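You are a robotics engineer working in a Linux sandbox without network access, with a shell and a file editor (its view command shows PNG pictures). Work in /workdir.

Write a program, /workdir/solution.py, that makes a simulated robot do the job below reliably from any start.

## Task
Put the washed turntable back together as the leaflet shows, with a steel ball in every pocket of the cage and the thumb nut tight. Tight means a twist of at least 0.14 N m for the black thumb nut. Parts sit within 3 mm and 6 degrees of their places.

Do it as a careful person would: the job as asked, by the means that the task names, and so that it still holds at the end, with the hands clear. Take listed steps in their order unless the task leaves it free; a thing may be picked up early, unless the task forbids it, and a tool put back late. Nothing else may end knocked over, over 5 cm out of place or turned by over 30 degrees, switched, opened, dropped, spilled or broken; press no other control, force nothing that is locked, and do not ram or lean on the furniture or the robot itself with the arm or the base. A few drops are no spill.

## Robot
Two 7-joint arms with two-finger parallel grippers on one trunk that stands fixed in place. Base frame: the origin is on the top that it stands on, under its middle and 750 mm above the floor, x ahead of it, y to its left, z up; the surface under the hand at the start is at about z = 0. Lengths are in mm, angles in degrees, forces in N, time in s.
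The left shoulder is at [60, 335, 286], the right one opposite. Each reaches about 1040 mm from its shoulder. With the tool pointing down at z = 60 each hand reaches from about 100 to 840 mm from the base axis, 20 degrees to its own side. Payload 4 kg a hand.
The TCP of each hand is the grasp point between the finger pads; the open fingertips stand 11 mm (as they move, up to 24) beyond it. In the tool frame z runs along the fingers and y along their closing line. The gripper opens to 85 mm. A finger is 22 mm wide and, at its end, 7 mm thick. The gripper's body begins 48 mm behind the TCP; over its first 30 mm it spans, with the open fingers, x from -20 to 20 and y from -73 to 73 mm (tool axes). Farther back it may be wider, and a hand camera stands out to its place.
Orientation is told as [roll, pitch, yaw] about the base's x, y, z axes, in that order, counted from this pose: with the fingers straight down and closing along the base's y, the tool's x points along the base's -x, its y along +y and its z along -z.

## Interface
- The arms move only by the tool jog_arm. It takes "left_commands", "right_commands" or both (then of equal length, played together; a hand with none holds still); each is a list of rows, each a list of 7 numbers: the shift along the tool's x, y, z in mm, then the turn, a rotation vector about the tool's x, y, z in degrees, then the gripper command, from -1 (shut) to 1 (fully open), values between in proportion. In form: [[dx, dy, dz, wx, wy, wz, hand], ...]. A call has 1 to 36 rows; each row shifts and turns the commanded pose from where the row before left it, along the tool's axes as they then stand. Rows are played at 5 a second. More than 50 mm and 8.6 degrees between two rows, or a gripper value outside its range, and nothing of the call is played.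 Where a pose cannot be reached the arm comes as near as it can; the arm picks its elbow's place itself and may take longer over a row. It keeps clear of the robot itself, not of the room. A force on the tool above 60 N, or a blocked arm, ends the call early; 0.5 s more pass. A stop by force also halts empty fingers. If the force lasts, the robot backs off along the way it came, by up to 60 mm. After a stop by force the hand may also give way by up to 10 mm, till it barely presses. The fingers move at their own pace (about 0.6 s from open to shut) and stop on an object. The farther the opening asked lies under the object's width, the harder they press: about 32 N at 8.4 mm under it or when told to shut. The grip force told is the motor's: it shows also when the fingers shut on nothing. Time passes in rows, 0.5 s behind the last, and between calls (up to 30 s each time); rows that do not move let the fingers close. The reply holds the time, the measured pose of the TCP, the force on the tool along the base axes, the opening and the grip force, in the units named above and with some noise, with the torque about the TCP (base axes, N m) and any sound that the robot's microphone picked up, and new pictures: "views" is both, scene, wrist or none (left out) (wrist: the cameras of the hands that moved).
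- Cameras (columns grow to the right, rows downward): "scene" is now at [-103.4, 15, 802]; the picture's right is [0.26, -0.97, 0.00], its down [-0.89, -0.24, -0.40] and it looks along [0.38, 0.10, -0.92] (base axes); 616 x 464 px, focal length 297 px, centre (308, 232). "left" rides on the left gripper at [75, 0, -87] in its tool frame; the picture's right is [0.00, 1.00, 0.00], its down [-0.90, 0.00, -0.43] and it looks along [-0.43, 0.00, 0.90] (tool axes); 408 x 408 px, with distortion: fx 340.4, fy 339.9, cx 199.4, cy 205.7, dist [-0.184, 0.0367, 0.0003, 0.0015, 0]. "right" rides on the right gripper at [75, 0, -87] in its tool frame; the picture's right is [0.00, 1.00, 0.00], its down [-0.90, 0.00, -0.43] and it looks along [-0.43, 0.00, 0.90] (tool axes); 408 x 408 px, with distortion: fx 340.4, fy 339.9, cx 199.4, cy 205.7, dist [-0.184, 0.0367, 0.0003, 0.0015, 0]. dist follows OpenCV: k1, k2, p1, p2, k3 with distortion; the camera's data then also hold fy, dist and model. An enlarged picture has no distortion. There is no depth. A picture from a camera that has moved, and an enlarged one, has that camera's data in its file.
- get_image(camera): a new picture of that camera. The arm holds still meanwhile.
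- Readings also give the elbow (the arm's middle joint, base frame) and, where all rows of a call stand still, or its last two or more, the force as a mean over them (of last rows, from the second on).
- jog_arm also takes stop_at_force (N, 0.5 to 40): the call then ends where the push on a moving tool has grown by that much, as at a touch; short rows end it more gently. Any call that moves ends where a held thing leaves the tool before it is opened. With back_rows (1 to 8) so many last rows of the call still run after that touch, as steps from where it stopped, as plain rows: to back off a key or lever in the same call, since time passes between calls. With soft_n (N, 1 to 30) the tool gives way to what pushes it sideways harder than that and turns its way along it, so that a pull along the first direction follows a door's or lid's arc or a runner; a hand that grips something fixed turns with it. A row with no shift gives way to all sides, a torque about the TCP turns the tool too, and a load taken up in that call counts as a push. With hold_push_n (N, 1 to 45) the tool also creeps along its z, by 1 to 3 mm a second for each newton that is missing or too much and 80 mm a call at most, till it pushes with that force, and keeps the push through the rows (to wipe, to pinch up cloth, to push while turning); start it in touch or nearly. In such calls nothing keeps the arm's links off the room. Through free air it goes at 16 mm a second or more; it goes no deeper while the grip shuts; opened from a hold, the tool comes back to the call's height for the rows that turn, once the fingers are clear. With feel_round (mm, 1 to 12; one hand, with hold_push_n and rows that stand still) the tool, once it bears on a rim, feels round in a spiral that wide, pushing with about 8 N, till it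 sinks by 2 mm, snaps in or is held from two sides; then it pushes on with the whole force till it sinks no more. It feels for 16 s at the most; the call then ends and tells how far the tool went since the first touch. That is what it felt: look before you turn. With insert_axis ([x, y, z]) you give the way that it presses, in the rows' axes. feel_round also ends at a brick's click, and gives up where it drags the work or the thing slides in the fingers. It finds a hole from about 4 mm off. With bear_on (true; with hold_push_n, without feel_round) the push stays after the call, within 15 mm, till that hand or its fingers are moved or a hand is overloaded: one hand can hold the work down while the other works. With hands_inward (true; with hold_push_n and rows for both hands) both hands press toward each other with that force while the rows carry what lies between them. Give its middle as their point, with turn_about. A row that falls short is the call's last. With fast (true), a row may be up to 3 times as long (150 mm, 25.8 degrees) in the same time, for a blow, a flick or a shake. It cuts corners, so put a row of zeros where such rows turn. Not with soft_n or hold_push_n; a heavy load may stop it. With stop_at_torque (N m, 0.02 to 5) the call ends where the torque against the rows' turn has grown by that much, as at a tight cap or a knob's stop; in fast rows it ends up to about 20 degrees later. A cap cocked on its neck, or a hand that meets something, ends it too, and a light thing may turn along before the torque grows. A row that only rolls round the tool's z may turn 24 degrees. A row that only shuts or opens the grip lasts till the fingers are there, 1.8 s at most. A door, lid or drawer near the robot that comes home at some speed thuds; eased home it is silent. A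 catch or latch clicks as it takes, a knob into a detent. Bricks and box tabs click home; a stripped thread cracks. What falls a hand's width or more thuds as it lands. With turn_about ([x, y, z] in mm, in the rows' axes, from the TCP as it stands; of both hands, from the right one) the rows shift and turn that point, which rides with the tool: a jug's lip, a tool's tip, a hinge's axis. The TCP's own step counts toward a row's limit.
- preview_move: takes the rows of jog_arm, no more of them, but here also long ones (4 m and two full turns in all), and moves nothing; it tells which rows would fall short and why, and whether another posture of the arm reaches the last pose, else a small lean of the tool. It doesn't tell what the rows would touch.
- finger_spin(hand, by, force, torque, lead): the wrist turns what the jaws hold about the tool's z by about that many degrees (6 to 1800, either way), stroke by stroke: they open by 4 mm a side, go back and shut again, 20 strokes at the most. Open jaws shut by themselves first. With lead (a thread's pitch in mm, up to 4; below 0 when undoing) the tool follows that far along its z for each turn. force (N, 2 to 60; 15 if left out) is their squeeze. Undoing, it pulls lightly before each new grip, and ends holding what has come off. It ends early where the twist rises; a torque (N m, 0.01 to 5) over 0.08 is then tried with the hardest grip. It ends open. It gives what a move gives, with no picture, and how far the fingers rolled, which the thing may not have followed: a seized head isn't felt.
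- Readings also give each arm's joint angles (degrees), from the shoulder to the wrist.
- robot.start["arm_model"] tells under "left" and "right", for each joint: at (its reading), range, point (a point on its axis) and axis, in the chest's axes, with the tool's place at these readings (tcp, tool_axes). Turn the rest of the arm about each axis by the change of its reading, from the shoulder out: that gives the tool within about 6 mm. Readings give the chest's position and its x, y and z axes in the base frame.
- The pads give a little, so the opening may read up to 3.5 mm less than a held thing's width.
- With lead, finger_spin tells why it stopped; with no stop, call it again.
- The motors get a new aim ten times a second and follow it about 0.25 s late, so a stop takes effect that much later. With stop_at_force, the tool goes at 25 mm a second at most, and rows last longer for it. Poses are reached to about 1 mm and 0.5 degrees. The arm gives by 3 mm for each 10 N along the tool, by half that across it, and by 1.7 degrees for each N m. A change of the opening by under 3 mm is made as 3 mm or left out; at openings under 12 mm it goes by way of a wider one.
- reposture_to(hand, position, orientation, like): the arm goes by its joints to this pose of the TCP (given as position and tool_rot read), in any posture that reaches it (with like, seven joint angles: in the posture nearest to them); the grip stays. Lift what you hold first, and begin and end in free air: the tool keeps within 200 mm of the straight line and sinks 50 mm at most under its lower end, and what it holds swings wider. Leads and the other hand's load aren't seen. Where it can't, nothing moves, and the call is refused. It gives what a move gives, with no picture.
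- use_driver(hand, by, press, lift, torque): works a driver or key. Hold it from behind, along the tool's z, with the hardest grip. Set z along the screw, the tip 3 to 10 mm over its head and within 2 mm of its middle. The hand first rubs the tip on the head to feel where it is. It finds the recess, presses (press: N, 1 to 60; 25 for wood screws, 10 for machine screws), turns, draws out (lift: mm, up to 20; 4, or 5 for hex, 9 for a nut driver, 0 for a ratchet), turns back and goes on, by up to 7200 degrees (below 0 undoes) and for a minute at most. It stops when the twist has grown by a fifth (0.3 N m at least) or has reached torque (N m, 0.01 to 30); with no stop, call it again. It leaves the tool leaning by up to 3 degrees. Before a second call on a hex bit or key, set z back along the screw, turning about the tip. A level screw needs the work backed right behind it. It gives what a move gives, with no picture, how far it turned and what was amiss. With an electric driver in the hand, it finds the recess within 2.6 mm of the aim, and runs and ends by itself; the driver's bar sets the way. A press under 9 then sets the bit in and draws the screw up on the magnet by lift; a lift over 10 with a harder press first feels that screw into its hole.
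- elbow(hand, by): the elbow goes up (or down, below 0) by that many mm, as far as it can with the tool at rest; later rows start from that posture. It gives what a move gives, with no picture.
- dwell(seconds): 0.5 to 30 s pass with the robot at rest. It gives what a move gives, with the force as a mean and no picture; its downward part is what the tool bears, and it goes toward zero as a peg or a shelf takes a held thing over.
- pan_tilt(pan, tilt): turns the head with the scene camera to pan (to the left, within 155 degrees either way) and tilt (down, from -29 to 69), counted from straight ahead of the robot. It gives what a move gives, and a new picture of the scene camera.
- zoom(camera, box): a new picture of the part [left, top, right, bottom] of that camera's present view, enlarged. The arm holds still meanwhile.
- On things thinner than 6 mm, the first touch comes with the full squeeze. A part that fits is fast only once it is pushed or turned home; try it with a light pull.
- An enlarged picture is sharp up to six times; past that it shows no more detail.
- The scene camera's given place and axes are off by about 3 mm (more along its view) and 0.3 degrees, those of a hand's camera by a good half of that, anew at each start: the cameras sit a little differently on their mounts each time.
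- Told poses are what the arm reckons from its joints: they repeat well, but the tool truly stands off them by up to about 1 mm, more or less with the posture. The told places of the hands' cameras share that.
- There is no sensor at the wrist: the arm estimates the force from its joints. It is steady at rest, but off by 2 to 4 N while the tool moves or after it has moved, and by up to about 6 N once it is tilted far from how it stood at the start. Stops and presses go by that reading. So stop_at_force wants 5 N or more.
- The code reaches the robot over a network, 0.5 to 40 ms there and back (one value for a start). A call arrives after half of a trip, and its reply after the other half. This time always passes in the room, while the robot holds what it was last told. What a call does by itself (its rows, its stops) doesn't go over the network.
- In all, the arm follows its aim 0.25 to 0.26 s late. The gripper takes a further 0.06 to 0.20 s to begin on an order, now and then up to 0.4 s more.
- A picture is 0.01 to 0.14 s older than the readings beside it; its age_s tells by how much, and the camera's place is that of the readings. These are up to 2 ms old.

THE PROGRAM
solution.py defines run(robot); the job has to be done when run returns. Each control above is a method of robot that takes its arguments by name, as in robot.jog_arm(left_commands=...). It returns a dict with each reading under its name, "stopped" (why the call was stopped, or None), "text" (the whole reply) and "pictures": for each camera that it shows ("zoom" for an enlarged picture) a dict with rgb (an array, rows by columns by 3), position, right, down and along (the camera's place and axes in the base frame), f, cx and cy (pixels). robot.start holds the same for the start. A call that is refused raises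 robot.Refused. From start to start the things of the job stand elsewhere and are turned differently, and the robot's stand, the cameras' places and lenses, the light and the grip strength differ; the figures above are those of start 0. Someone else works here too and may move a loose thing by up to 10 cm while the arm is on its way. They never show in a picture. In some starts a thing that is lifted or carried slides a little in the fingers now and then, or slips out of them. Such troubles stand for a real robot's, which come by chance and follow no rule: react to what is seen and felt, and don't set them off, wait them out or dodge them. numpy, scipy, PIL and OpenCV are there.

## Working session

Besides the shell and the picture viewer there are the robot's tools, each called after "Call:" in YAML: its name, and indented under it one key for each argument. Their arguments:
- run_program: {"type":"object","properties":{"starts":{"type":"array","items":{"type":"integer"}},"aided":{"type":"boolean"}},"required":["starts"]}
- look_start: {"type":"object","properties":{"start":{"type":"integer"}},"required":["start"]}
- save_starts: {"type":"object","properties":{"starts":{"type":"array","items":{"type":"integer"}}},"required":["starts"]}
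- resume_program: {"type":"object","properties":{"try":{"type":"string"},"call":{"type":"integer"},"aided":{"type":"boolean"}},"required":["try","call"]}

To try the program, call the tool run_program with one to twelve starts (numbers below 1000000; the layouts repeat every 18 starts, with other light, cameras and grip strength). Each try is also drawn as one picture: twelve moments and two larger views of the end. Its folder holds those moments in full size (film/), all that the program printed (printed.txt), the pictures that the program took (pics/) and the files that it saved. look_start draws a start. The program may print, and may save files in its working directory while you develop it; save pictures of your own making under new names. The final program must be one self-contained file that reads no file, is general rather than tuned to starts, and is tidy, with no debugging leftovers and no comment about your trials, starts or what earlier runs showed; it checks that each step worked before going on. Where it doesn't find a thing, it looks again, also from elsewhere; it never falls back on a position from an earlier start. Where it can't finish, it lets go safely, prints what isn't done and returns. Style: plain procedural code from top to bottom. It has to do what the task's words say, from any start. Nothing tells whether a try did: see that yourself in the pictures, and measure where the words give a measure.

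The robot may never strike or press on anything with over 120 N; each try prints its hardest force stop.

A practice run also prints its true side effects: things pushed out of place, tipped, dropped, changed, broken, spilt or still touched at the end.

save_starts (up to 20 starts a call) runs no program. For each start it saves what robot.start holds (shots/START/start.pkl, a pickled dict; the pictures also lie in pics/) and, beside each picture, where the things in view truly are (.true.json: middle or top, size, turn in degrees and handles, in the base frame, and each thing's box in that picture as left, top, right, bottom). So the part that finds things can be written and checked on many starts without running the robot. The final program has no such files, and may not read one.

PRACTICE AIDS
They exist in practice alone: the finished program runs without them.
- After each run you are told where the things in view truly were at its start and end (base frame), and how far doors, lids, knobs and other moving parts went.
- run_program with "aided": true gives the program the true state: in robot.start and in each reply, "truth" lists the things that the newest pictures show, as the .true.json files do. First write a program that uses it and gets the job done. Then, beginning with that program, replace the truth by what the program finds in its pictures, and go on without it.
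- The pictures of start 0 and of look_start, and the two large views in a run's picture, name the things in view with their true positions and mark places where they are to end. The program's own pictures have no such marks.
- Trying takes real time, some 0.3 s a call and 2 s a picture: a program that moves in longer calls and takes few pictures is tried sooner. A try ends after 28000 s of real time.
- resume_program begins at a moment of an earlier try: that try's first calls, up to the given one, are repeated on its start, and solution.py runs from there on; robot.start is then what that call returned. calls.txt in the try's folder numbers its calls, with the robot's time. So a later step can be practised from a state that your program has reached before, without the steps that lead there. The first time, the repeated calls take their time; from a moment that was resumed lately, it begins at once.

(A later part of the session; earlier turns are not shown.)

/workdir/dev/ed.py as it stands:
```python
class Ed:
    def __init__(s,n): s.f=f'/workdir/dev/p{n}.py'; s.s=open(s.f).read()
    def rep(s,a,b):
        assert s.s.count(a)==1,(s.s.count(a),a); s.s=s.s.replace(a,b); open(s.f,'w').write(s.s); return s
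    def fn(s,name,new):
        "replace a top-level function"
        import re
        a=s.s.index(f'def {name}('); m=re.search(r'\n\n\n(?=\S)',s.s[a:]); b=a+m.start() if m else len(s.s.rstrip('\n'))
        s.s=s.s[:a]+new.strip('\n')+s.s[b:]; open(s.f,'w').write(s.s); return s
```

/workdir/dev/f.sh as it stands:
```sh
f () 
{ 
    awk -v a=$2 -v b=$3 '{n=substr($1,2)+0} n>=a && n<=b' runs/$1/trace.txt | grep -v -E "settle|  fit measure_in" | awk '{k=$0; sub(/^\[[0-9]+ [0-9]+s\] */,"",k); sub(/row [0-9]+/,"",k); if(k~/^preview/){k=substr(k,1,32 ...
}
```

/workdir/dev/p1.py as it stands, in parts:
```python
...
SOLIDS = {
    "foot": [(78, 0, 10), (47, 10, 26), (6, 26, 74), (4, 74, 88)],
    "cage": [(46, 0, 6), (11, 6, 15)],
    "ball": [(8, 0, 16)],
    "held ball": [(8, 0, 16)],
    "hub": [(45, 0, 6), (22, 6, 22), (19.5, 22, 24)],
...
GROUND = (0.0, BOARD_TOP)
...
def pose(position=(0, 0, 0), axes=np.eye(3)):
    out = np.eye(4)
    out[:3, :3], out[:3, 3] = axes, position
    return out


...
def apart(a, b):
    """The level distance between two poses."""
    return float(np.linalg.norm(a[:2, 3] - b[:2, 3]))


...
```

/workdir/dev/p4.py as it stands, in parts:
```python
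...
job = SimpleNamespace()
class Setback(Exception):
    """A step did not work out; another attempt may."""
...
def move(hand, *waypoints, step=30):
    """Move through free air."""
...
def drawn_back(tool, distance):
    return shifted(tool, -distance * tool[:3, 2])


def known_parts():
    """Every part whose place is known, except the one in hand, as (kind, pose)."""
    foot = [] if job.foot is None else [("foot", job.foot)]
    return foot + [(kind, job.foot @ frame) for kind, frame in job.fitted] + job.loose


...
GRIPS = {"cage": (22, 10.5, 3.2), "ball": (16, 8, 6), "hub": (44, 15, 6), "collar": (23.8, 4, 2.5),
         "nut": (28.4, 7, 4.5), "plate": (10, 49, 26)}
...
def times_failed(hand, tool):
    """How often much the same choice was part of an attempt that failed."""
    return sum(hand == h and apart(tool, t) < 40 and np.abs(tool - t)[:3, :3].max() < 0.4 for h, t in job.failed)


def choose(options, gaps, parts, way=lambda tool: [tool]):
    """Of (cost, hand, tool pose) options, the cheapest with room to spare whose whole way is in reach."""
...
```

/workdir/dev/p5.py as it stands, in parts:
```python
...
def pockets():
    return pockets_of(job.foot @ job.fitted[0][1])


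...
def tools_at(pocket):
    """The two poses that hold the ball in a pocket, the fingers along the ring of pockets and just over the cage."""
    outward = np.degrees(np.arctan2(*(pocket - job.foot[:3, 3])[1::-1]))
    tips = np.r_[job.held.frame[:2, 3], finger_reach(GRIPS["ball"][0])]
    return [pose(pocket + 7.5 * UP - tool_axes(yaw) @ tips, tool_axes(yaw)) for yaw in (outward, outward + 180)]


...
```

```bash
cd /workdir && python3 - <<'E'
import sys; sys.path.insert(0,'dev')
from ed import Ed
e=Ed(4)
e.fn('levels_under','''
def levels_under(frame):
    """The heights that may bear a part seen in this pose: the top of another part, or else table and board."""
    tops = [other[2, 3] + top for kind, other in known_parts() for radius, _, top in SOLIDS[kind]
            if radius > 40 and apart(frame, other) < radius and other[2, 3] + top < frame[2, 3] + 4]
    return (max(tops),) if tops else GROUND
''')
e.rep("levels_under(kind, frame) != GROUND","levels_under(frame) != GROUND")
e.rep('''        raise Setback(f"the {hand} hand finds no way to its aim")
    move(hand, *route)''','''        raise Setback(f"the {hand} hand finds no way to its aim")
    move(hand, *route, step=15 if job.held else 30)''')
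e.rep("+ 2 * times_failed(hand, tool)","+ 4 * times_failed(hand, tool)")
e=Ed(5)
e.rep("levels_under(kind, expected)","levels_under(expected)")
e.rep('''    pocket = next(p for p in pockets() if all(np.linalg.norm(p - ball) > 14 for ball in balls))
    target = choose([(0, hand, tool) for tool in tools_at(pocket)], [GRIPS["ball"][0]], [],
                    lambda tool: [drawn_back(tool, 72), tool])[1]
''','''    empty = [pocket for pocket in pockets() if all(np.linalg.norm(pocket - ball) > 14 for ball in balls)]
    options = [(0, hand, tool) for pocket in empty for tool in tools_at(pocket)]
    target = choose(options, [GRIPS["ball"][0]], [], lambda tool: [drawn_back(tool, 72), tool])[1]
''')
e.rep('''    pocket = min(pockets(), key=lambda p: np.linalg.norm(p - pocket))
''','''    pocket = min(pockets(), key=lambda p: apart(pose(p), target))
''')
E
python3 dev/build.py dev
```

```text
built 1478 lines; long: []
```

Call:
run_program:
  starts: [20,29,33,36,37,39,40,45]

```text
start 20: the program ran to its end; ended at 728 s after 511 calls; force stops 0; side effects: none; picture: runs/025_start20/film.png
truly, at the start (base frame, mm): turntable foot middle [393.0, 167.0, 54.0], turned 167.0 degrees; yellow ball cage middle [168.0, 230.0, 14.0], turned -177.0 degrees; steel ball middle [357.0, -207.0, 18.0], turned 132.0 degrees; steel ball middle [503.0, -149.0, 18.0], turned -39.0 degrees; steel ball middle [245.0, 147.0, 18.0], turned 127.0 degrees; steel ball middle [472.0, -186.0, 18.0], turned -114.0 degrees; turntable hub middle [412.0, -32.0, 22.0], turned -80.0 degrees; brass collar middle [255.0, -128.0, 14.0], turned 45.0 degrees; white turntable plate middle [368.0, 408.0, 37.0], turned 21.0 degrees; black thumb nut middle [158.0, -37.0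, 7.0], turned -79.0 degrees; turntable ware board middle [356.0, 144.0, 6.0], turned -90.0 degrees; turntable leaflet middle [620.0, 130.0, 133.0], turned -90.0 degrees
truly, at the end (base frame, mm): turntable foot middle [393.0, 167.0, 54.0], turned 167.0 degrees; white turntable plate middle [392.0, 167.0, 85.0], turned 55.0 degrees
Setback: the collar is not in its place
The turntable is together; the nut took a twist of 0.38 N m.

start 29: the program ran to its end; ended at 701 s after 523 calls; force stops 0; side effects: none; picture: runs/025_start29/film.png
truly, at the start (base frame, mm): turntable foot middle [356.0, 144.0, 54.0], turned -90.0 degrees; yellow ball cage middle [440.0, 324.0, 17.0], turned 171.0 degrees; steel ball middle [405.0, -70.0, 18.0], turned 32.0 degrees; turntable hub middle [421.0, -16.0, 22.0], turned -90.0 degrees; brass collar middle [344.0, -201.0, 14.0], turned -139.0 degrees; white turntable plate middle [354.0, 505.0, 37.0], turned 82.0 degrees; black thumb nut middle [210.0, 93.0, 17.0], turned 42.0 degrees; turntable leaflet middle [627.0, 123.0, 133.0], turned -90.0 degrees; turntable ware board middle [356.0, 144.0, 6.0], turned -90.0 degrees
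truly, at the end (base frame, mm): turntable foot middle [356.0, 144.0, 54.0], turned -90.0 degrees; yellow ball cage middle [355.0, 144.0, 43.0], turned 166.0 degrees; white turntable plate middle [356.0, 144.0, 85.0], turned 117.0 degrees
The turntable is together; the nut took a twist of 0.24 N m.
Setback: it found no way there; nothing moved
Setback: it found no way there; nothing moved
Setback: it found no way there; nothing moved

start 33: the program ran to its end; ended at 748 s after 544 calls; force stops 0; side effects: none; picture: runs/025_start33/film.png
truly, at the start (base frame, mm): turntable foot middle [346.0, 49.0, 54.0], turned -90.0 degrees; yellow ball cage middle [198.0, 289.0, 17.0], turned 54.0 degrees; steel ball middle [435.0, -288.0, 18.0], turned -70.0 degrees; steel ball middle [187.0, -68.0, 18.0], turned -12.0 degrees; steel ball middle [505.0, -192.0, 18.0], turned -114.0 degrees; turntable hub middle [411.0, -111.0, 22.0], turned -90.0 degrees; brass collar middle [324.0, -170.0, 14.0], turned 177.0 degrees; white turntable plate middle [391.0, 405.0, 37.0], turned 88.0 degrees; black thumb nut middle [452.0, -238.0, 17.0], turned -95.0 degrees; turntable ware board middle [346.0, 49.0, 6.0], turned -90.0 degrees; turntable leaflet middle [620.0, 30.0, 133.0], turned -90.0 degrees
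truly, at the end (base frame, mm): turntable foot middle [346.0, 49.0, 54.0], turned -90.0 degrees; yellow ball cage middle [347.0, 49.0, 43.0], turned 74.0 degrees; steel ball middle [378.0, 56.0, 44.0], turned -115.0 degrees; turntable hub middle [347.0, 49.0, 64.0], turned -86.0 degrees; brass collar middle [347.0, 49.0, 80.0], turned -179.0 degrees; white turntable plate middle [346.0, 49.0, 85.0], turned 123.0 degrees; black thumb nut middle [346.0, 49.0, 92.0], turned -91.0 degrees
Setback: the plate is not seen in the hand
The turntable is together; the nut took a twist of 0.61 N m.
Setback: it found no way there; nothing moved
Setback: it found no way there; nothing moved
Setback: it found no way there; nothing moved

start 36: the program ran to its end; ended at 695 s after 499 calls; force stops 0; side effects: none; picture: runs/025_start36/film.png
truly, at the start (base frame, mm): turntable foot middle [356.0, 44.0, 54.0], turned -90.0 degrees; yellow ball cage middle [415.0, 243.0, 17.0], turned -109.0 degrees; steel ball middle [466.0, 47.0, 18.0], turned -172.0 degrees; steel ball middle [240.0, -228.0, 18.0], turned -134.0 degrees; steel ball middle [489.0, -235.0, 18.0], turned 29.0 degrees; turntable hub middle [440.0, -138.0, 22.0], turned -72.0 degrees; brass collar middle [52.0, -116.0, 4.0], turned -177.0 degrees; white turntable plate middle [426.0, 429.0, 37.0], turned -95.0 degrees; black thumb nut middle [325.0, -283.0, 17.0], turned -138.0 degrees; turntable leaflet middle [620.0, 30.0, 133.0], turned -90.0 degrees; turntable ware board middle [356.0, 44.0, 6.0], turned -90.0 degrees
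truly, at the end (base frame, mm): turntable foot middle [356.0, 44.0, 54.0], turned -90.0 degrees; yellow ball cage middle [356.0, 44.0, 43.0], turned -114.0 degrees; steel ball middle [375.0, 18.0, 44.0], turned 163.0 degrees; turntable hub middle [356.0, 45.0, 64.0], turned -67.0 degrees; white turntable plate middle [356.0, 44.0, 85.0], turned -60.0 degrees
The turntable is together; the nut took a twist of 0.23 N m.
Setback: it found no way there; nothing moved
Setback: it found no way there; nothing moved
Setback: it found no way there; nothing moved

start 37: the program ran to its end; ended at 965 s after 797 calls; force stops 0; side effects: none; picture: runs/025_start37/film.png
truly, at the start (base frame, mm): turntable foot middle [356.0, 144.0, 54.0], turned -90.0 degrees; yellow ball cage middle [243.0, 342.0, 17.0], turned 178.0 degrees; steel ball middle [289.0, -189.0, 18.0], turned 5.0 degrees; steel ball middle [483.0, -131.0, 18.0], turned 127.0 degrees; steel ball middle [432.0, -94.0, 18.0], turned -165.0 degrees; steel ball middle [324.0, -181.0, 18.0], turned -60.0 degrees; turntable hub middle [427.0, -3.0, 22.0], turned -111.0 degrees; brass collar middle [138.0, 69.0, 4.0], turned 128.0 degrees; white turntable plate middle [443.0, 501.0, 37.0], turned 12.0 degrees; black thumb nut middle [541.0, -124.0, 7.0], turned -50.0 degrees; turntable ware board middle [356.0, 144.0, 6.0], turned -90.0 degrees; turntable leaflet middle [620.0, 130.0, 133.0], turned -90.0 degrees
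truly, at the end (base frame, mm): turntable foot middle [356.0, 144.0, 54.0], turned -90.0 degrees; yellow ball cage middle [356.0, 144.0, 43.0], turned -177.0 degrees; turntable hub middle [356.0, 145.0, 64.0], turned -105.0 degrees; brass collar middle [356.0, 144.0, 80.0], turned 101.0 degrees; white turntable plate middle [491.0, 583.0, 38.0], turned 7.0 degrees; black thumb nut middle [356.0, 144.0, 92.0], turned -65.0 degrees
Setback: the right arm was stopped: stopped in row 3 (right hand): the held thing left the tool; the commanded pose is now the measured one
Setback: the nut is not tight
Setback: the plate is not seen in the hand
Setback: the right arm was stopped: stopped in row 8 (right hand): the held thing left the tool; the commanded pose is now the measured one
Setback: it found no way there; nothing moved
Setback: no hand can get there
Setback: no hand can get there
Setback: no hand can get there
Setback: no hand can get there
Stopped, as too many attempts have failed. Not done: fit the plate.

start 39: the program ran to its end; ended at 804 s after 585 calls; force stops 0; side effects: none; picture: runs/025_start39/film.png
truly, at the start (base frame, mm): turntable foot middle [356.0, 144.0, 54.0], turned -90.0 degrees; yellow ball cage middle [192.0, 345.0, 17.0], turned -85.0 degrees; steel ball middle [469.0, 272.0, 18.0], turned 41.0 degrees; steel ball middle [426.0, 310.0, 18.0], turned 28.0 degrees; steel ball middle [154.0, -125.0, 8.0], turned 167.0 degrees; steel ball middle [422.0, -171.0, 18.0], turned -145.0 degrees; turntable hub middle [315.0, -23.0, 24.0], turned 120.0 degrees; brass collar middle [283.0, -132.0, 14.0], turned -123.0 degrees; white turntable plate middle [464.0, 498.0, 37.0], turned -67.0 degrees; black thumb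 nut middle [257.0, -193.0, 17.0], turned -30.0 degrees; turntable leaflet middle [620.0, 130.0, 133.0], turned -90.0 degrees; turntable ware board middle [356.0, 144.0, 6.0], turned -90.0 degrees
truly, at the end (base frame, mm): turntable foot middle [356.0, 145.0, 54.0], turned -90.0 degrees; steel ball middle [350.0, 176.0, 44.0], turned 96.0 degrees; steel ball middle [379.0, 165.0, 44.0], turned 23.0 degrees; white turntable plate middle [356.0, 145.0, 85.0], turned -27.0 degrees
Setback: the collar is not in the fingers
The turntable is together; the nut took a twist of 0.28 N m.
Setback: it found no way there; nothing moved

start 40: the program ran to its end; ended at 584 s after 607 calls; force stops 0; side effects: tt nut on the floor; picture: runs/025_start40/film.png
truly, at the start (base frame, mm): turntable foot middle [356.0, 144.0, 54.0], turned -90.0 degrees; yellow ball cage middle [179.0, 287.0, 15.0], turned -68.0 degrees; steel ball middle [378.0, 295.0, 18.0], turned -155.0 degrees; steel ball middle [502.0, -161.0, 18.0], turned 68.0 degrees; steel ball middle [326.0, -57.0, 18.0], turned -70.0 degrees; steel ball middle [265.0, -196.0, 18.0], turned 110.0 degrees; turntable hub middle [442.0, -50.0, 22.0], turned 9.0 degrees; brass collar middle [200.0, -13.0, 14.0], turned -40.0 degrees; white turntable plate middle [370.0, 458.0, 37.0], turned -53.0 degrees; black thumb nut middle [190.0, -148.0, 14.0], turned -94.0 degrees; turntable leaflet middle [620.0, 130.0, 133.0], turned -90.0 degrees; turntable ware board middle [356.0, 144.0, 6.0], turned -90.0 degrees
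truly, at the end (base frame, mm): turntable foot middle [356.0, 144.0, 54.0], turned -90.0 degrees; yellow ball cage middle [355.0, 145.0, 43.0], turned 73.0 degrees; steel ball middle [364.0, 175.0, 44.0], turned -126.0 degrees; steel ball middle [346.0, 115.0, 44.0], turned -133.0 degrees; turntable hub middle [356.0, 145.0, 64.0], turned 15.0 degrees; brass collar middle [356.0, 144.0, 80.0], turned -34.0 degrees; white turntable plate middle [370.0, 458.0, 37.0], turned -53.0 degrees
Setback: the left hand finds no way to its aim
Setback: the nut is not in its place
Stopped, as no nut can be found. Not done: fit the nut, tighten the nut, fit the plate.

start 45: the program ran to its end; ended at 697 s after 516 calls; force stops 0; side effects: none; picture: runs/025_start45/film.png
truly, at the start (base frame, mm): turntable foot middle [356.0, 144.0, 54.0], turned -90.0 degrees; yellow ball cage middle [214.0, 365.0, 17.0], turned 101.0 degrees; steel ball middle [478.0, 225.0, 18.0], turned 9.0 degrees; steel ball middle [328.0, -152.0, 18.0], turned 169.0 degrees; steel ball middle [228.0, -143.0, 18.0], turned 116.0 degrees; steel ball middle [140.0, -47.0, 8.0], turned 59.0 degrees; steel ball middle [274.0, 22.0, 18.0], turned -165.0 degrees; turntable hub middle [374.0, -13.0, 22.0], turned -169.0 degrees; brass collar middle [448.0, -187.0, 14.0], turned -132.0 degrees; white turntable plate middle [416.0, 419.0, 37.0], turned -90.0 degrees; black thumb nut middle [189.0, 51.0, 14.0], turned 119.0 degrees; turntable leaflet middle [625.0, 115.0, 133.0], turned -91.0 degrees; turntable ware board middle [356.0, 144.0, 6.0], turned -90.0 degrees
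truly, at the end (base frame, mm): turntable foot middle [356.0, 144.0, 54.0], turned -90.0 degrees; steel ball middle [334.0, 122.0, 44.0], turned 11.0 degrees; steel ball middle [325.0, 152.0, 44.0], turned -133.0 degrees; turntable hub middle [357.0, 144.0, 64.0], turned -164.0 degrees; white turntable plate middle [356.0, 144.0, 85.0], turned -46.0 degrees
The turntable is together; the nut took a twist of 0.24 N m.
Setback: it found no way there; nothing moved
Setback: it found no way there; nothing moved
Setback: it found no way there; nothing moved
```

```bash
cd /workdir; . dev/f.sh; g(){ grep -n "$2" runs/025_start$1/trace.txt | head -${3:-1} | tail -1 | sed 's/.*\[\([0-9]*\) [0-9]*s\].*/\1/'; }; echo "--40 nut"; grep -A40 "pick('nut'" runs/025_start40/trace.txt | grep -v "settle\|  fit measure_in" | cut -c1-190 | head -14;  grep -B4 "SETBACK the left hand" runs/025_start40/trace.txt | cut -c1-160 | head -6; echo "--20 collar"; grep -A22 "pick('collar'" runs/025_start20/trace.txt | grep -v "settle\|  fit measure_in" | cut -c1-190 | head -18; echo "--33 plate"; grep -B8 -A3 "not seen in the hand" runs/025_start33/trace.txt | cut -c1-200 | head -14
```

```text
--40 nut
[430 441s] pick CHECKPOINT 430 pick('nut',)
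[432 442s]     reposture_to STOP  []
[433 443s] choose left [361.6 148.3 146.3] [-19.1  23.1   0.   40. ]
[436 450s] measure_in_hand nut [-10.8   0.6  33.4] axis [28.6  0.2] gap 29.9
[437 450s]   fit fit_foot foot [355.6 144.2  10. ] t0.0 s0.98 moved [ 0.1  0.1 -0. ]
[439 452s] feel_to left 0.9 err [0.1 0.4 0.9] left [361.8, 148.8, 126.9] [0.2, 29.7, 40.1] F[0.8, 1.6, 4.0] T[-0.23, 0.32, 0.43] gap 29.9/31.7 J[-28, 54, -68, 106, 24, 60, 94]
[443 456s]     reposture_to STOP heard: thud []
[444 457s] choose left [355.6 144.2 160. ] [ 0.  0.  0. 30.]
[447 458s]   fit fit_foot foot [355.8 144.1  10.2] t0.0 s0.97 moved [ 0.2 -0.2  0.2]
[448 458s]   fit height_on_spindle nut [355.7 144.2  92.6] t0.4 s0.13 moved [-0.1  0.1  8. ]
[448 458s] inspect 9 fitted CHECKPOINT 448 inspect
[452 464s]     reposture_to STOP  []
[465 466s] survey foot [355.8 144.1  10. ] plate[370.6 459.   10. ] t0.0 CHECKPOINT 465 survey
[467 470s]     reposture_to STOP  []
[378 396s]     reposture_to STOP  []
[379 397s] choose left [ 181.  -147.5   31.9] [ -0.2 -28.4   0.   -0. ]
[380 397s]    preview row 12: the arm would meet the robot's body; short by 52.0 mm and 0.0 degre
[381 397s]    preview row 22: the arm would meet the robot's body; short by 7.0 mm and 1.0 degree
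[381 397s] pick SETBACK the left hand finds no way to its aim
--20 collar
[321 338s] pick CHECKPOINT 321 pick('collar',)
[322 338s] choose right [393.4 168.4 137.3] [ -2.4  -0.9   0.  -40. ]
[325 344s] measure_in_hand collar [ 0.4 -1.2 25.3] axis [-2.2 -0.7] gap 24.0
[326 344s]   fit fit_foot foot [392.6 166.7   9.9] t0.0 s0.95 moved [-0.1  0.2 -0.1]
[331 351s] feel_to left 0.6 err [-0.1 -0.5  0.6] right [393.1, 167.7, 101.4] [-0.7, -1.8, -40.2] F[-1.0, -0.9, 1.8] T[0.09, -0.16, 0.01] gap 24.0/25.8 J[45, 53, -25, 66, 24, 67, 68]
[334 353s] choose right [392.6 166.7 160. ] [  0.   0.   0. -30.]
[337 355s]   fit fit_foot foot [392.9 166.5   9.9] t0.0 s0.97 moved [ 0.3 -0.2 -0.1]
[338 355s]   fit height_on_spindle collar [392.9 166.4  75.8] t0.1 s0.58 moved [-0.  -0.1 -0.2]
[338 355s] inspect 8 fitted CHECKPOINT 338 inspect
[342 361s]     reposture_to STOP  []
[352 364s] survey foot [392.9 166.5  10. ] plate[367.8 408.1  10. ] t0.0 nut[156.1 -36.4   2.5] t7.3 CHECKPOINT 352 survey
[354 369s]     reposture_to STOP  []
[355 370s] choose left [392.9 166.5 160. ] [ 0.  0.  0. 60.]
[358 375s]   fit fit_foot foot [392.3 167.4  10. ] t0.0 s0.97 moved [-0.6  0.9  0. ]
[359 375s]   fit height_on_spindle collar [392.2 167.   76. ] t0.1 s0.93 moved [-0.1 -0.5  0. ]
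[359 375s] inspect 9 fitted CHECKPOINT 359 inspect
[362 380s] choose right [156.1 -36.4  36.1] [  0.   0.   0. -45.]
[363 380s] choose right [198.5   6.1 146.1] [  0.   0.   0. -45.]
--33 plate
```

```bash
cd /workdir && grep -A200 "CHECKPOINT.*tighten" runs/025_start37/trace.txt | grep -v "settle\|fit_foot\|preview\|inspect\|height_on" | cut -c1-200 | head -48; grep twist_of runs/025_start37/trace.txt; grep -B2 -A2 "collar is not in the f" runs/025_start39/trace.txt | cut -c1-170 | head -6;  grep "survey" runs/025_start39/trace.txt | sed 's/.*collar/collar/' | cut -c1-60
```

```text
[553 722s] tighten CHECKPOINT 553 tighten()
[555 723s]     reposture_to STOP  []
[561 734s] choose right [412.3 450.4  57.7] [ 61.5 -35.5   0.  -30. ]
[564 740s]   fit pick_plate plate [442.2 501.6   9.8] t0.2 s1.00 moved [-0.3 -1.2 -0.2]
[565 745s] feel_to left 0.0 err [ 0.2 -0.   0. ] right [381.3, 395.8, 78.4] [71.0, 0.3, -30.1] F[-3.7, 0.5, 1.6] T[-0.01, -0.14, -0.64] gap 42.0/0.0 J[75, 64, 8, 92, -11, -47, 86]
[570 752s] feel_to left -0.2 err [ 0.8 -0.4 -0.7] right [412.7, 448.7, 56.7] [70.9, -0.2, -30.1] F[-4.3, -0.5, 1.5] T[-0.13, 0.05, -0.7] gap 42.0/0.0 J[74, 71, 10, 77, -12, -38, 87]
[571 753s]   closed 17.7 19.4 [-2.2, 2.2, 8.1]
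[572 757s] check_grip right [411.5, 448.0, 147.8] [87.7, -0.3, -29.8] F[-4.5, 0.9, -1.6] T[-0.39, 0.1, -0.86] gap 10.1/22.0 J[75, 70, 11, 82, -12, -57, 86]
[572 757s] pick_plate CHECKPOINT 572 pick_plate()
[573 757s] choose right [365.9  84.  107. ] [88.6 15.6  0.  10. ]
[577 769s] check_grip right [365.0, 83.9, 161.4] [89.8, 0.3, 10.0] F[-1.8, 0.9, 2.5] T[-0.81, -0.02, -0.48] gap 11.2/22.1 J[25, 63, 11, 117, 80, -100, 88]
[578 769s]   fit put_plate_on plate [373.5 156.7 112.2] t0.1 s0.27 moved [19.2 13.7 -0. ]
[581 773s]     jog_arm STOP stopped in row 17 (right hand): FORCE []
[581 777s] feel_to left 8.0 err [ 0.9 -0.5  8. ] right [412.8, 448.6, 65.4] [71.6, 0.0, -30.1] F[-2.8, 1.4, 3.8] T[-0.08, -0.26, -0.82] gap 11.6/21.5 J[75, 70, 12, 78, -11, -38, 84]
[583 779s] feel_to left 0.7 err [ 0.3 -0.3  0.6] right [412.2, 448.8, 58.0] [71.2, -0.3, -29.7] F[-4.4, 0.6, 2.4] T[-0.19, -0.04, -0.68] gap 40.1/0.1 J[75, 71, 12, 78, -10, -38, 84]
[585 782s] put_back ok
[599 796s] survey foot [355.4 143.4  10. ] plate[465.5 537.3  10. ] t0.0 CHECKPOINT 599 survey
[608 808s] choose right [435.2 484.9  57.7] [ 61.5 -35.5   0.  -30. ]
[611 815s]   fit pick_plate plate [464.7 535.7   9.7] t0.1 s1.00 moved [-0.8 -1.5 -0.3]
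[612 819s] feel_to left 1.4 err [-0.3  1.1  1.4] right [403.3, 431.1, 79.7] [71.2, 0.1, -29.9] F[-3.4, 0.9, 2.4] T[-0.2, 0.15, -0.75] gap 40.1/0.0 J[83, 69, 25, 84, -6, -38, 69]
[615 825s] feel_to left -1.2 err [0.5 1.3 0.3] right [434.9, 484.6, 57.6] [71.4, -0.2, -30.4] F[-3.2, 1.0, 2.2] T[-0.17, 0.13, -0.59] gap 40.1/0.0 J[80, 76, 26, 67, -9, -29, 69]
[616 826s]   closed 16.3 19.6 [-1.8, 3.2, 8.7]
[617 830s] check_grip right [434.9, 482.2, 147.0] [87.4, 0.2, -30.1] F[-4.8, 1.2, -0.8] T[-0.43, 0.15, -0.79] gap 10.1/22.6 J[83, 75, 30, 72, -16, -47, 71]
[617 830s] pick_plate CHECKPOINT 617 pick_plate()
[618 830s] choose right [365.8  84.2 107. ] [88.6 15.6  0.  10. ]
[620 830s]     jog_arm STOP stopped in row 8 (right hand): the held thing left the tool; the commanded pose is now the measured one []
[620 832s] move SETBACK the right arm was stopped: stopped in row 8 (right hand): the held thing left the tool; the commanded pose is now the measured one
[620 832s] LOST plate right [419.1, 392.2, 156.3] [84.7, 0.0, -21.2] F[-4.1, 0.9, 2.1] T[-0.35, -0.05, -0.84] gap 0.0/17.8 J[78, 67, 29, 94, 6, -65, 61]
[623 836s] put_back ok
[629 845s]     reposture_to STOP  []
[639 859s]   fit find_tipped_plate plate [ 119.7 -482.8   16.6] t12.0 s0.66 moved [  59.7 -122.8    0.6]
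[639 859s]   fit find_tipped_plate plate [ 117.8 -483.3   18.3] t11.4 s0.49 moved [-1.9 -0.6  1.8]
[639 859s]   fit find_tipped_plate plate [ 118.3 -485.6   14.7] t11.3 s0.42 moved [ 0.4 -2.3 -3.6]
[639 859s]   fit find_tipped_plate plate [ 177.1 -172.8   25.1] t41.7 s0.41 moved [117.1 -52.8   9.1]
[639 859s]   fit find_tipped_plate plate [ 179.1 -170.7   23. ] t44.2 s0.35 moved [ 2.   2.1 -2.1]
[639 859s]   fit find_tipped_plate plate [ 180.8 -170.    18.7] t44.6 s0.33 moved [ 1.8  0.7 -4.3]
[639 859s]   fit find_tipped_plate plate [ 93.1 168.   22.8] t25.9 s0.39 moved [33.1 48.   6.8]
[639 859s]   fit find_tipped_plate plate [ 85.6 169.5  27.1] t26.6 s0.29 moved [-7.6  1.5  4.3]
[639 859s]   fit find_tipped_plate plate [ 83.9 168.7  30.8] t27.0 s0.29 moved [-1.7 -0.8  3.8]
[639 859s]   fit find_tipped_plate plate [158.  456.   21.5] t39.6 s0.60 moved [98.  96.   5.5]
[639 859s]   fit find_tipped_plate plate [159.  454.8  22.9] t43.2 s0.54 moved [ 1.1 -1.3  1.3]
[639 859s]   fit find_tipped_plate plate [157.4 452.   26.4] t41.6 s0.45 moved [-1.7 -2.8  3.5]
[639 859s]   fit find_tipped_plate plate [121.  493.4  25.2] t39.9 s0.55 moved [  61.  -106.6    9.2]
[639 859s]   fit find_tipped_plate plate [123.4 497.6  19. ] t39.4 s0.60 moved [ 2.4  4.2 -6.2]
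[639 859s]   fit find_tipped_plate plate [122.7 497.2  23.1] t39.6 s0.58 moved [-0.7 -0.4  4.2]
[639 859s]   fit find_tipped_plate plate [ 228.1 -449.3   29.6] t38.0 s0.56 moved [-71.9 -89.3  13.6]
[639 859s]   fit find_tipped_plate plate [ 230.9 -446.5   28.8] t39.2 s0.34 moved [ 2.8  2.8 -0.7]
[639 859s]   fit find_tipped_plate plate [ 228.6 -447.3   29.8] t38.8 s0.29 moved [-2.3 -0.8  1. ]
[472 627s] twist_of_roll -0.11 [-0.23, -0.17, -0.2, -0.17, -0.14, -0.06, -0.08, -0.08, -0.15]
[482 638s] twist_of_roll -0.05 [0.18, 0.11, -0.02, 0.01, -0.1, -0.04, -0.08, -0.05, -0.05]
[541 708s] twist_of_roll -0.16 [-0.08, -0.23, -0.32, -0.22, -0.2, -0.18, -0.13, -0.1, -0.11]
[551 719s] twist_of_roll 0.19 [0.02, 0.12, 0.06, 0.19, 0.18, 0.18, 0.23, 0.19, 0.15]
[361 371s] feel_to left 0.1 err [ 0.1 -0.2  0.1] right [282.7, -131.0, 35.5] [-0.2, 0.2, -45.0] F[0.4, -3.0, 1.1] T[0.49, -0.06, -0.03] gap 36.8/0.1 J[20, 35, -29, 133, 4
[362 372s]   closed 14.8 0.1 [0.6, -3.0, 1.1]
[362 372s] check_grip SETBACK the collar is not in the fingers
[362 372s] pick SETBACK the collar is not in the fingers
[362 372s] LOST collar right [282.6, -131.1, 35.4] [-0.1, 0.2, -45.0] F[0.6, -3.0, 1.1] T[0.48, -0.02, -0.01] gap 14.8/0.1 J[20, 35, -29, 133, 46, 22, 47]
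[365 375s] put_back ok
collar[ 281.  -134.1   10. ] t0.0 ball[ 332.3 -161.1   10. ]
collar[ 321.4 -201.8   10. ] t0.0 CHECKPOINT 379 survey
```

```bash
cd /workdir && wc -l dev/p*.py && cat dev/p1.py
```

```text
  134 dev/p1.py
  243 dev/p2.py
  139 dev/p3.py
  454 dev/p4.py
  508 dev/p5.py
   89 dev/p9.py
 1567 total
"""Reassemble a stripped turntable: cage, six balls, hub, collar, thumb nut, plate.

Lengths are in mm and angles in degrees. A pose is a 4 x 4 matrix in the base frame; a part's
own origin is the middle of its underside and its z is its axis.
"""
import heapq
from itertools import product
from types import SimpleNamespace

import cv2
import numpy as np
from scipy.ndimage import maximum_filter
from scipy.optimize import least_squares
from scipy.spatial.transform import Rotation

# ---------------------------------------------------------------- the parts and the gripper

# Each part as a stack of cylinders (radius, bottom, top) ...
SOLIDS = {
    "foot": [(78, 0, 10), (47, 10, 26), (6, 26, 74), (4, 74, 88)],
    "cage": [(46, 0, 6), (11, 6, 15)],
    "ball": [(8, 0, 16)],
    "held ball": [(8, 0, 16)],
    "hub": [(45, 0, 6), (22, 6, 22), (19.5, 22, 24)],
    "collar": [(11.9, 0, 8)],
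    "nut": [(14.2, 0, 14)],
    "plate": [(28, 0, 44), (90, 44, 53.4)],
}
# ... and the circular edges that a camera sees of it (radius, height).
RIMS = {
    "foot": [(78, 10), (47.05, 26)],
    "cage": [(45.85, 6), (46, 0), (6.5, 15)],
    "hub": [(44.95, 6), (45, 0), (6.5, 24), (19.45, 24)],
    "collar": [(11.75, 8), (11.9, 0.3), (7.4, 8), (6.42, 7)],
    "nut": [(14.2, 14), (14.2, 0), (4.32, 14)],
    "plate": [(90, 53.2)],
}
# The corners of the board's top and of the leaning leaflet's face.
OUTLINES = {
    "board": [(-160, -400, 10), (160, -400, 10), (160, 400, 10), (-160, 400, 10)],
    "leaflet": [(0, -210, 2), (150, -210, 263), (150, 210, 263), (0, 210, 2)],
}
POCKET_CIRCLE, POCKET_RADIUS, BALL_RADIUS = 32.0, 8.56, 8.0
BOARD_TOP, SPINDLE_HEIGHT = 10.0, 88.0
GROUND = (0.0, BOARD_TOP)
TABLE_AREA = np.array([[-60.0, -480.0], [660.0, 700.0]])
UP = np.array([0.0, 0.0, 1.0])


def unit(v):
    return v / np.linalg.norm(v, axis=-1, keepdims=True)


def turn(vector):
    return Rotation.from_rotvec(vector, degrees=True).as_matrix()


def turn_of(matrix):
    return Rotation.from_matrix(matrix).as_rotvec(degrees=True)


def pose(position=(0, 0, 0), axes=np.eye(3)):
    out = np.eye(4)
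    out[:3, :3], out[:3, 3] = axes, position
    return out


def shifted(frame, shift):
    return pose(frame[:3, 3] + shift, frame[:3, :3])


def apart(a, b):
    """The level distance between two poses."""
    return float(np.linalg.norm(a[:2, 3] - b[:2, 3]))


def apply(frame, points):
    return np.asarray(points, float) @ frame[:3, :3].T + frame[:3, 3]


def swing(a, b):
    """The shortest rotation that takes direction a to direction b."""
    cross = np.cross(a, b)
    size = np.linalg.norm(cross)
    return turn(cross / max(size, 1e-12) * np.degrees(np.arctan2(size, a @ b)))


def tilt_of(frame):
    return float(np.degrees(np.arccos(min(1.0, abs(frame[2, 2])))))


def heading(angle):
    return np.array([np.cos(np.radians(angle)), np.sin(np.radians(angle)), 0.0])


def pockets_of(cage):
    return apply(cage, [POCKET_CIRCLE * heading(60 * i) for i in range(6)])


def top_of(kind, frame):
    return apply(frame, (BALL_RADIUS if kind == "ball" else RIMS[kind][0][1]) * UP)


def radius_of(kind):
    return max(radius for radius, _, _ in SOLIDS[kind])


def finger_reach(gap):
    """How far the fingertips stand beyond the TCP."""
    return 24.4 - 13.4 * ((gap - 10) / 75) ** 2


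def gripper_boxes(gap):
    """Pads, fingers, linkage, body, wrist and camera as (low corner, high corner) in tool axes."""
    tip, half = finger_reach(gap), gap / 2
    boxes = [([-20, -40, -78], [20, 40, -48]), ([-46, -46, -330], [46, 46, -78]),
             ([46, -25, -125], [92, 25, -92])]
    for x, y0, y1, z0, z1 in ((11, half, half + 7.5, tip - 18, tip),
                              (11, half, half + 14, tip - 38, tip - 18),
                              (14, half + 2, half + 31, tip - 58, tip - 38),
                              (20, 0, 53 + gap / 4, -64, min(tip - 58, -40)),
                              (20, 0, 65 + gap / 10, -88, -64)):
        boxes += [([-x, y0, z0], [x, y1, z1]), ([-x, -y1, z0], [x, -y0, z1])]
    return np.array(boxes, float)


def gripper_points(gap):
    shares = np.array(list(product(np.linspace(0, 1, 5), repeat=3)))
    points = np.array([low + shares * (high - low) for low, high in gripper_boxes(gap)])
    wrist = points[1, :, :2]
    wrist *= wrist.max() / np.maximum(np.linalg.norm(wrist, axis=1, keepdims=True), wrist.max())
    return np.concatenate(points)
```

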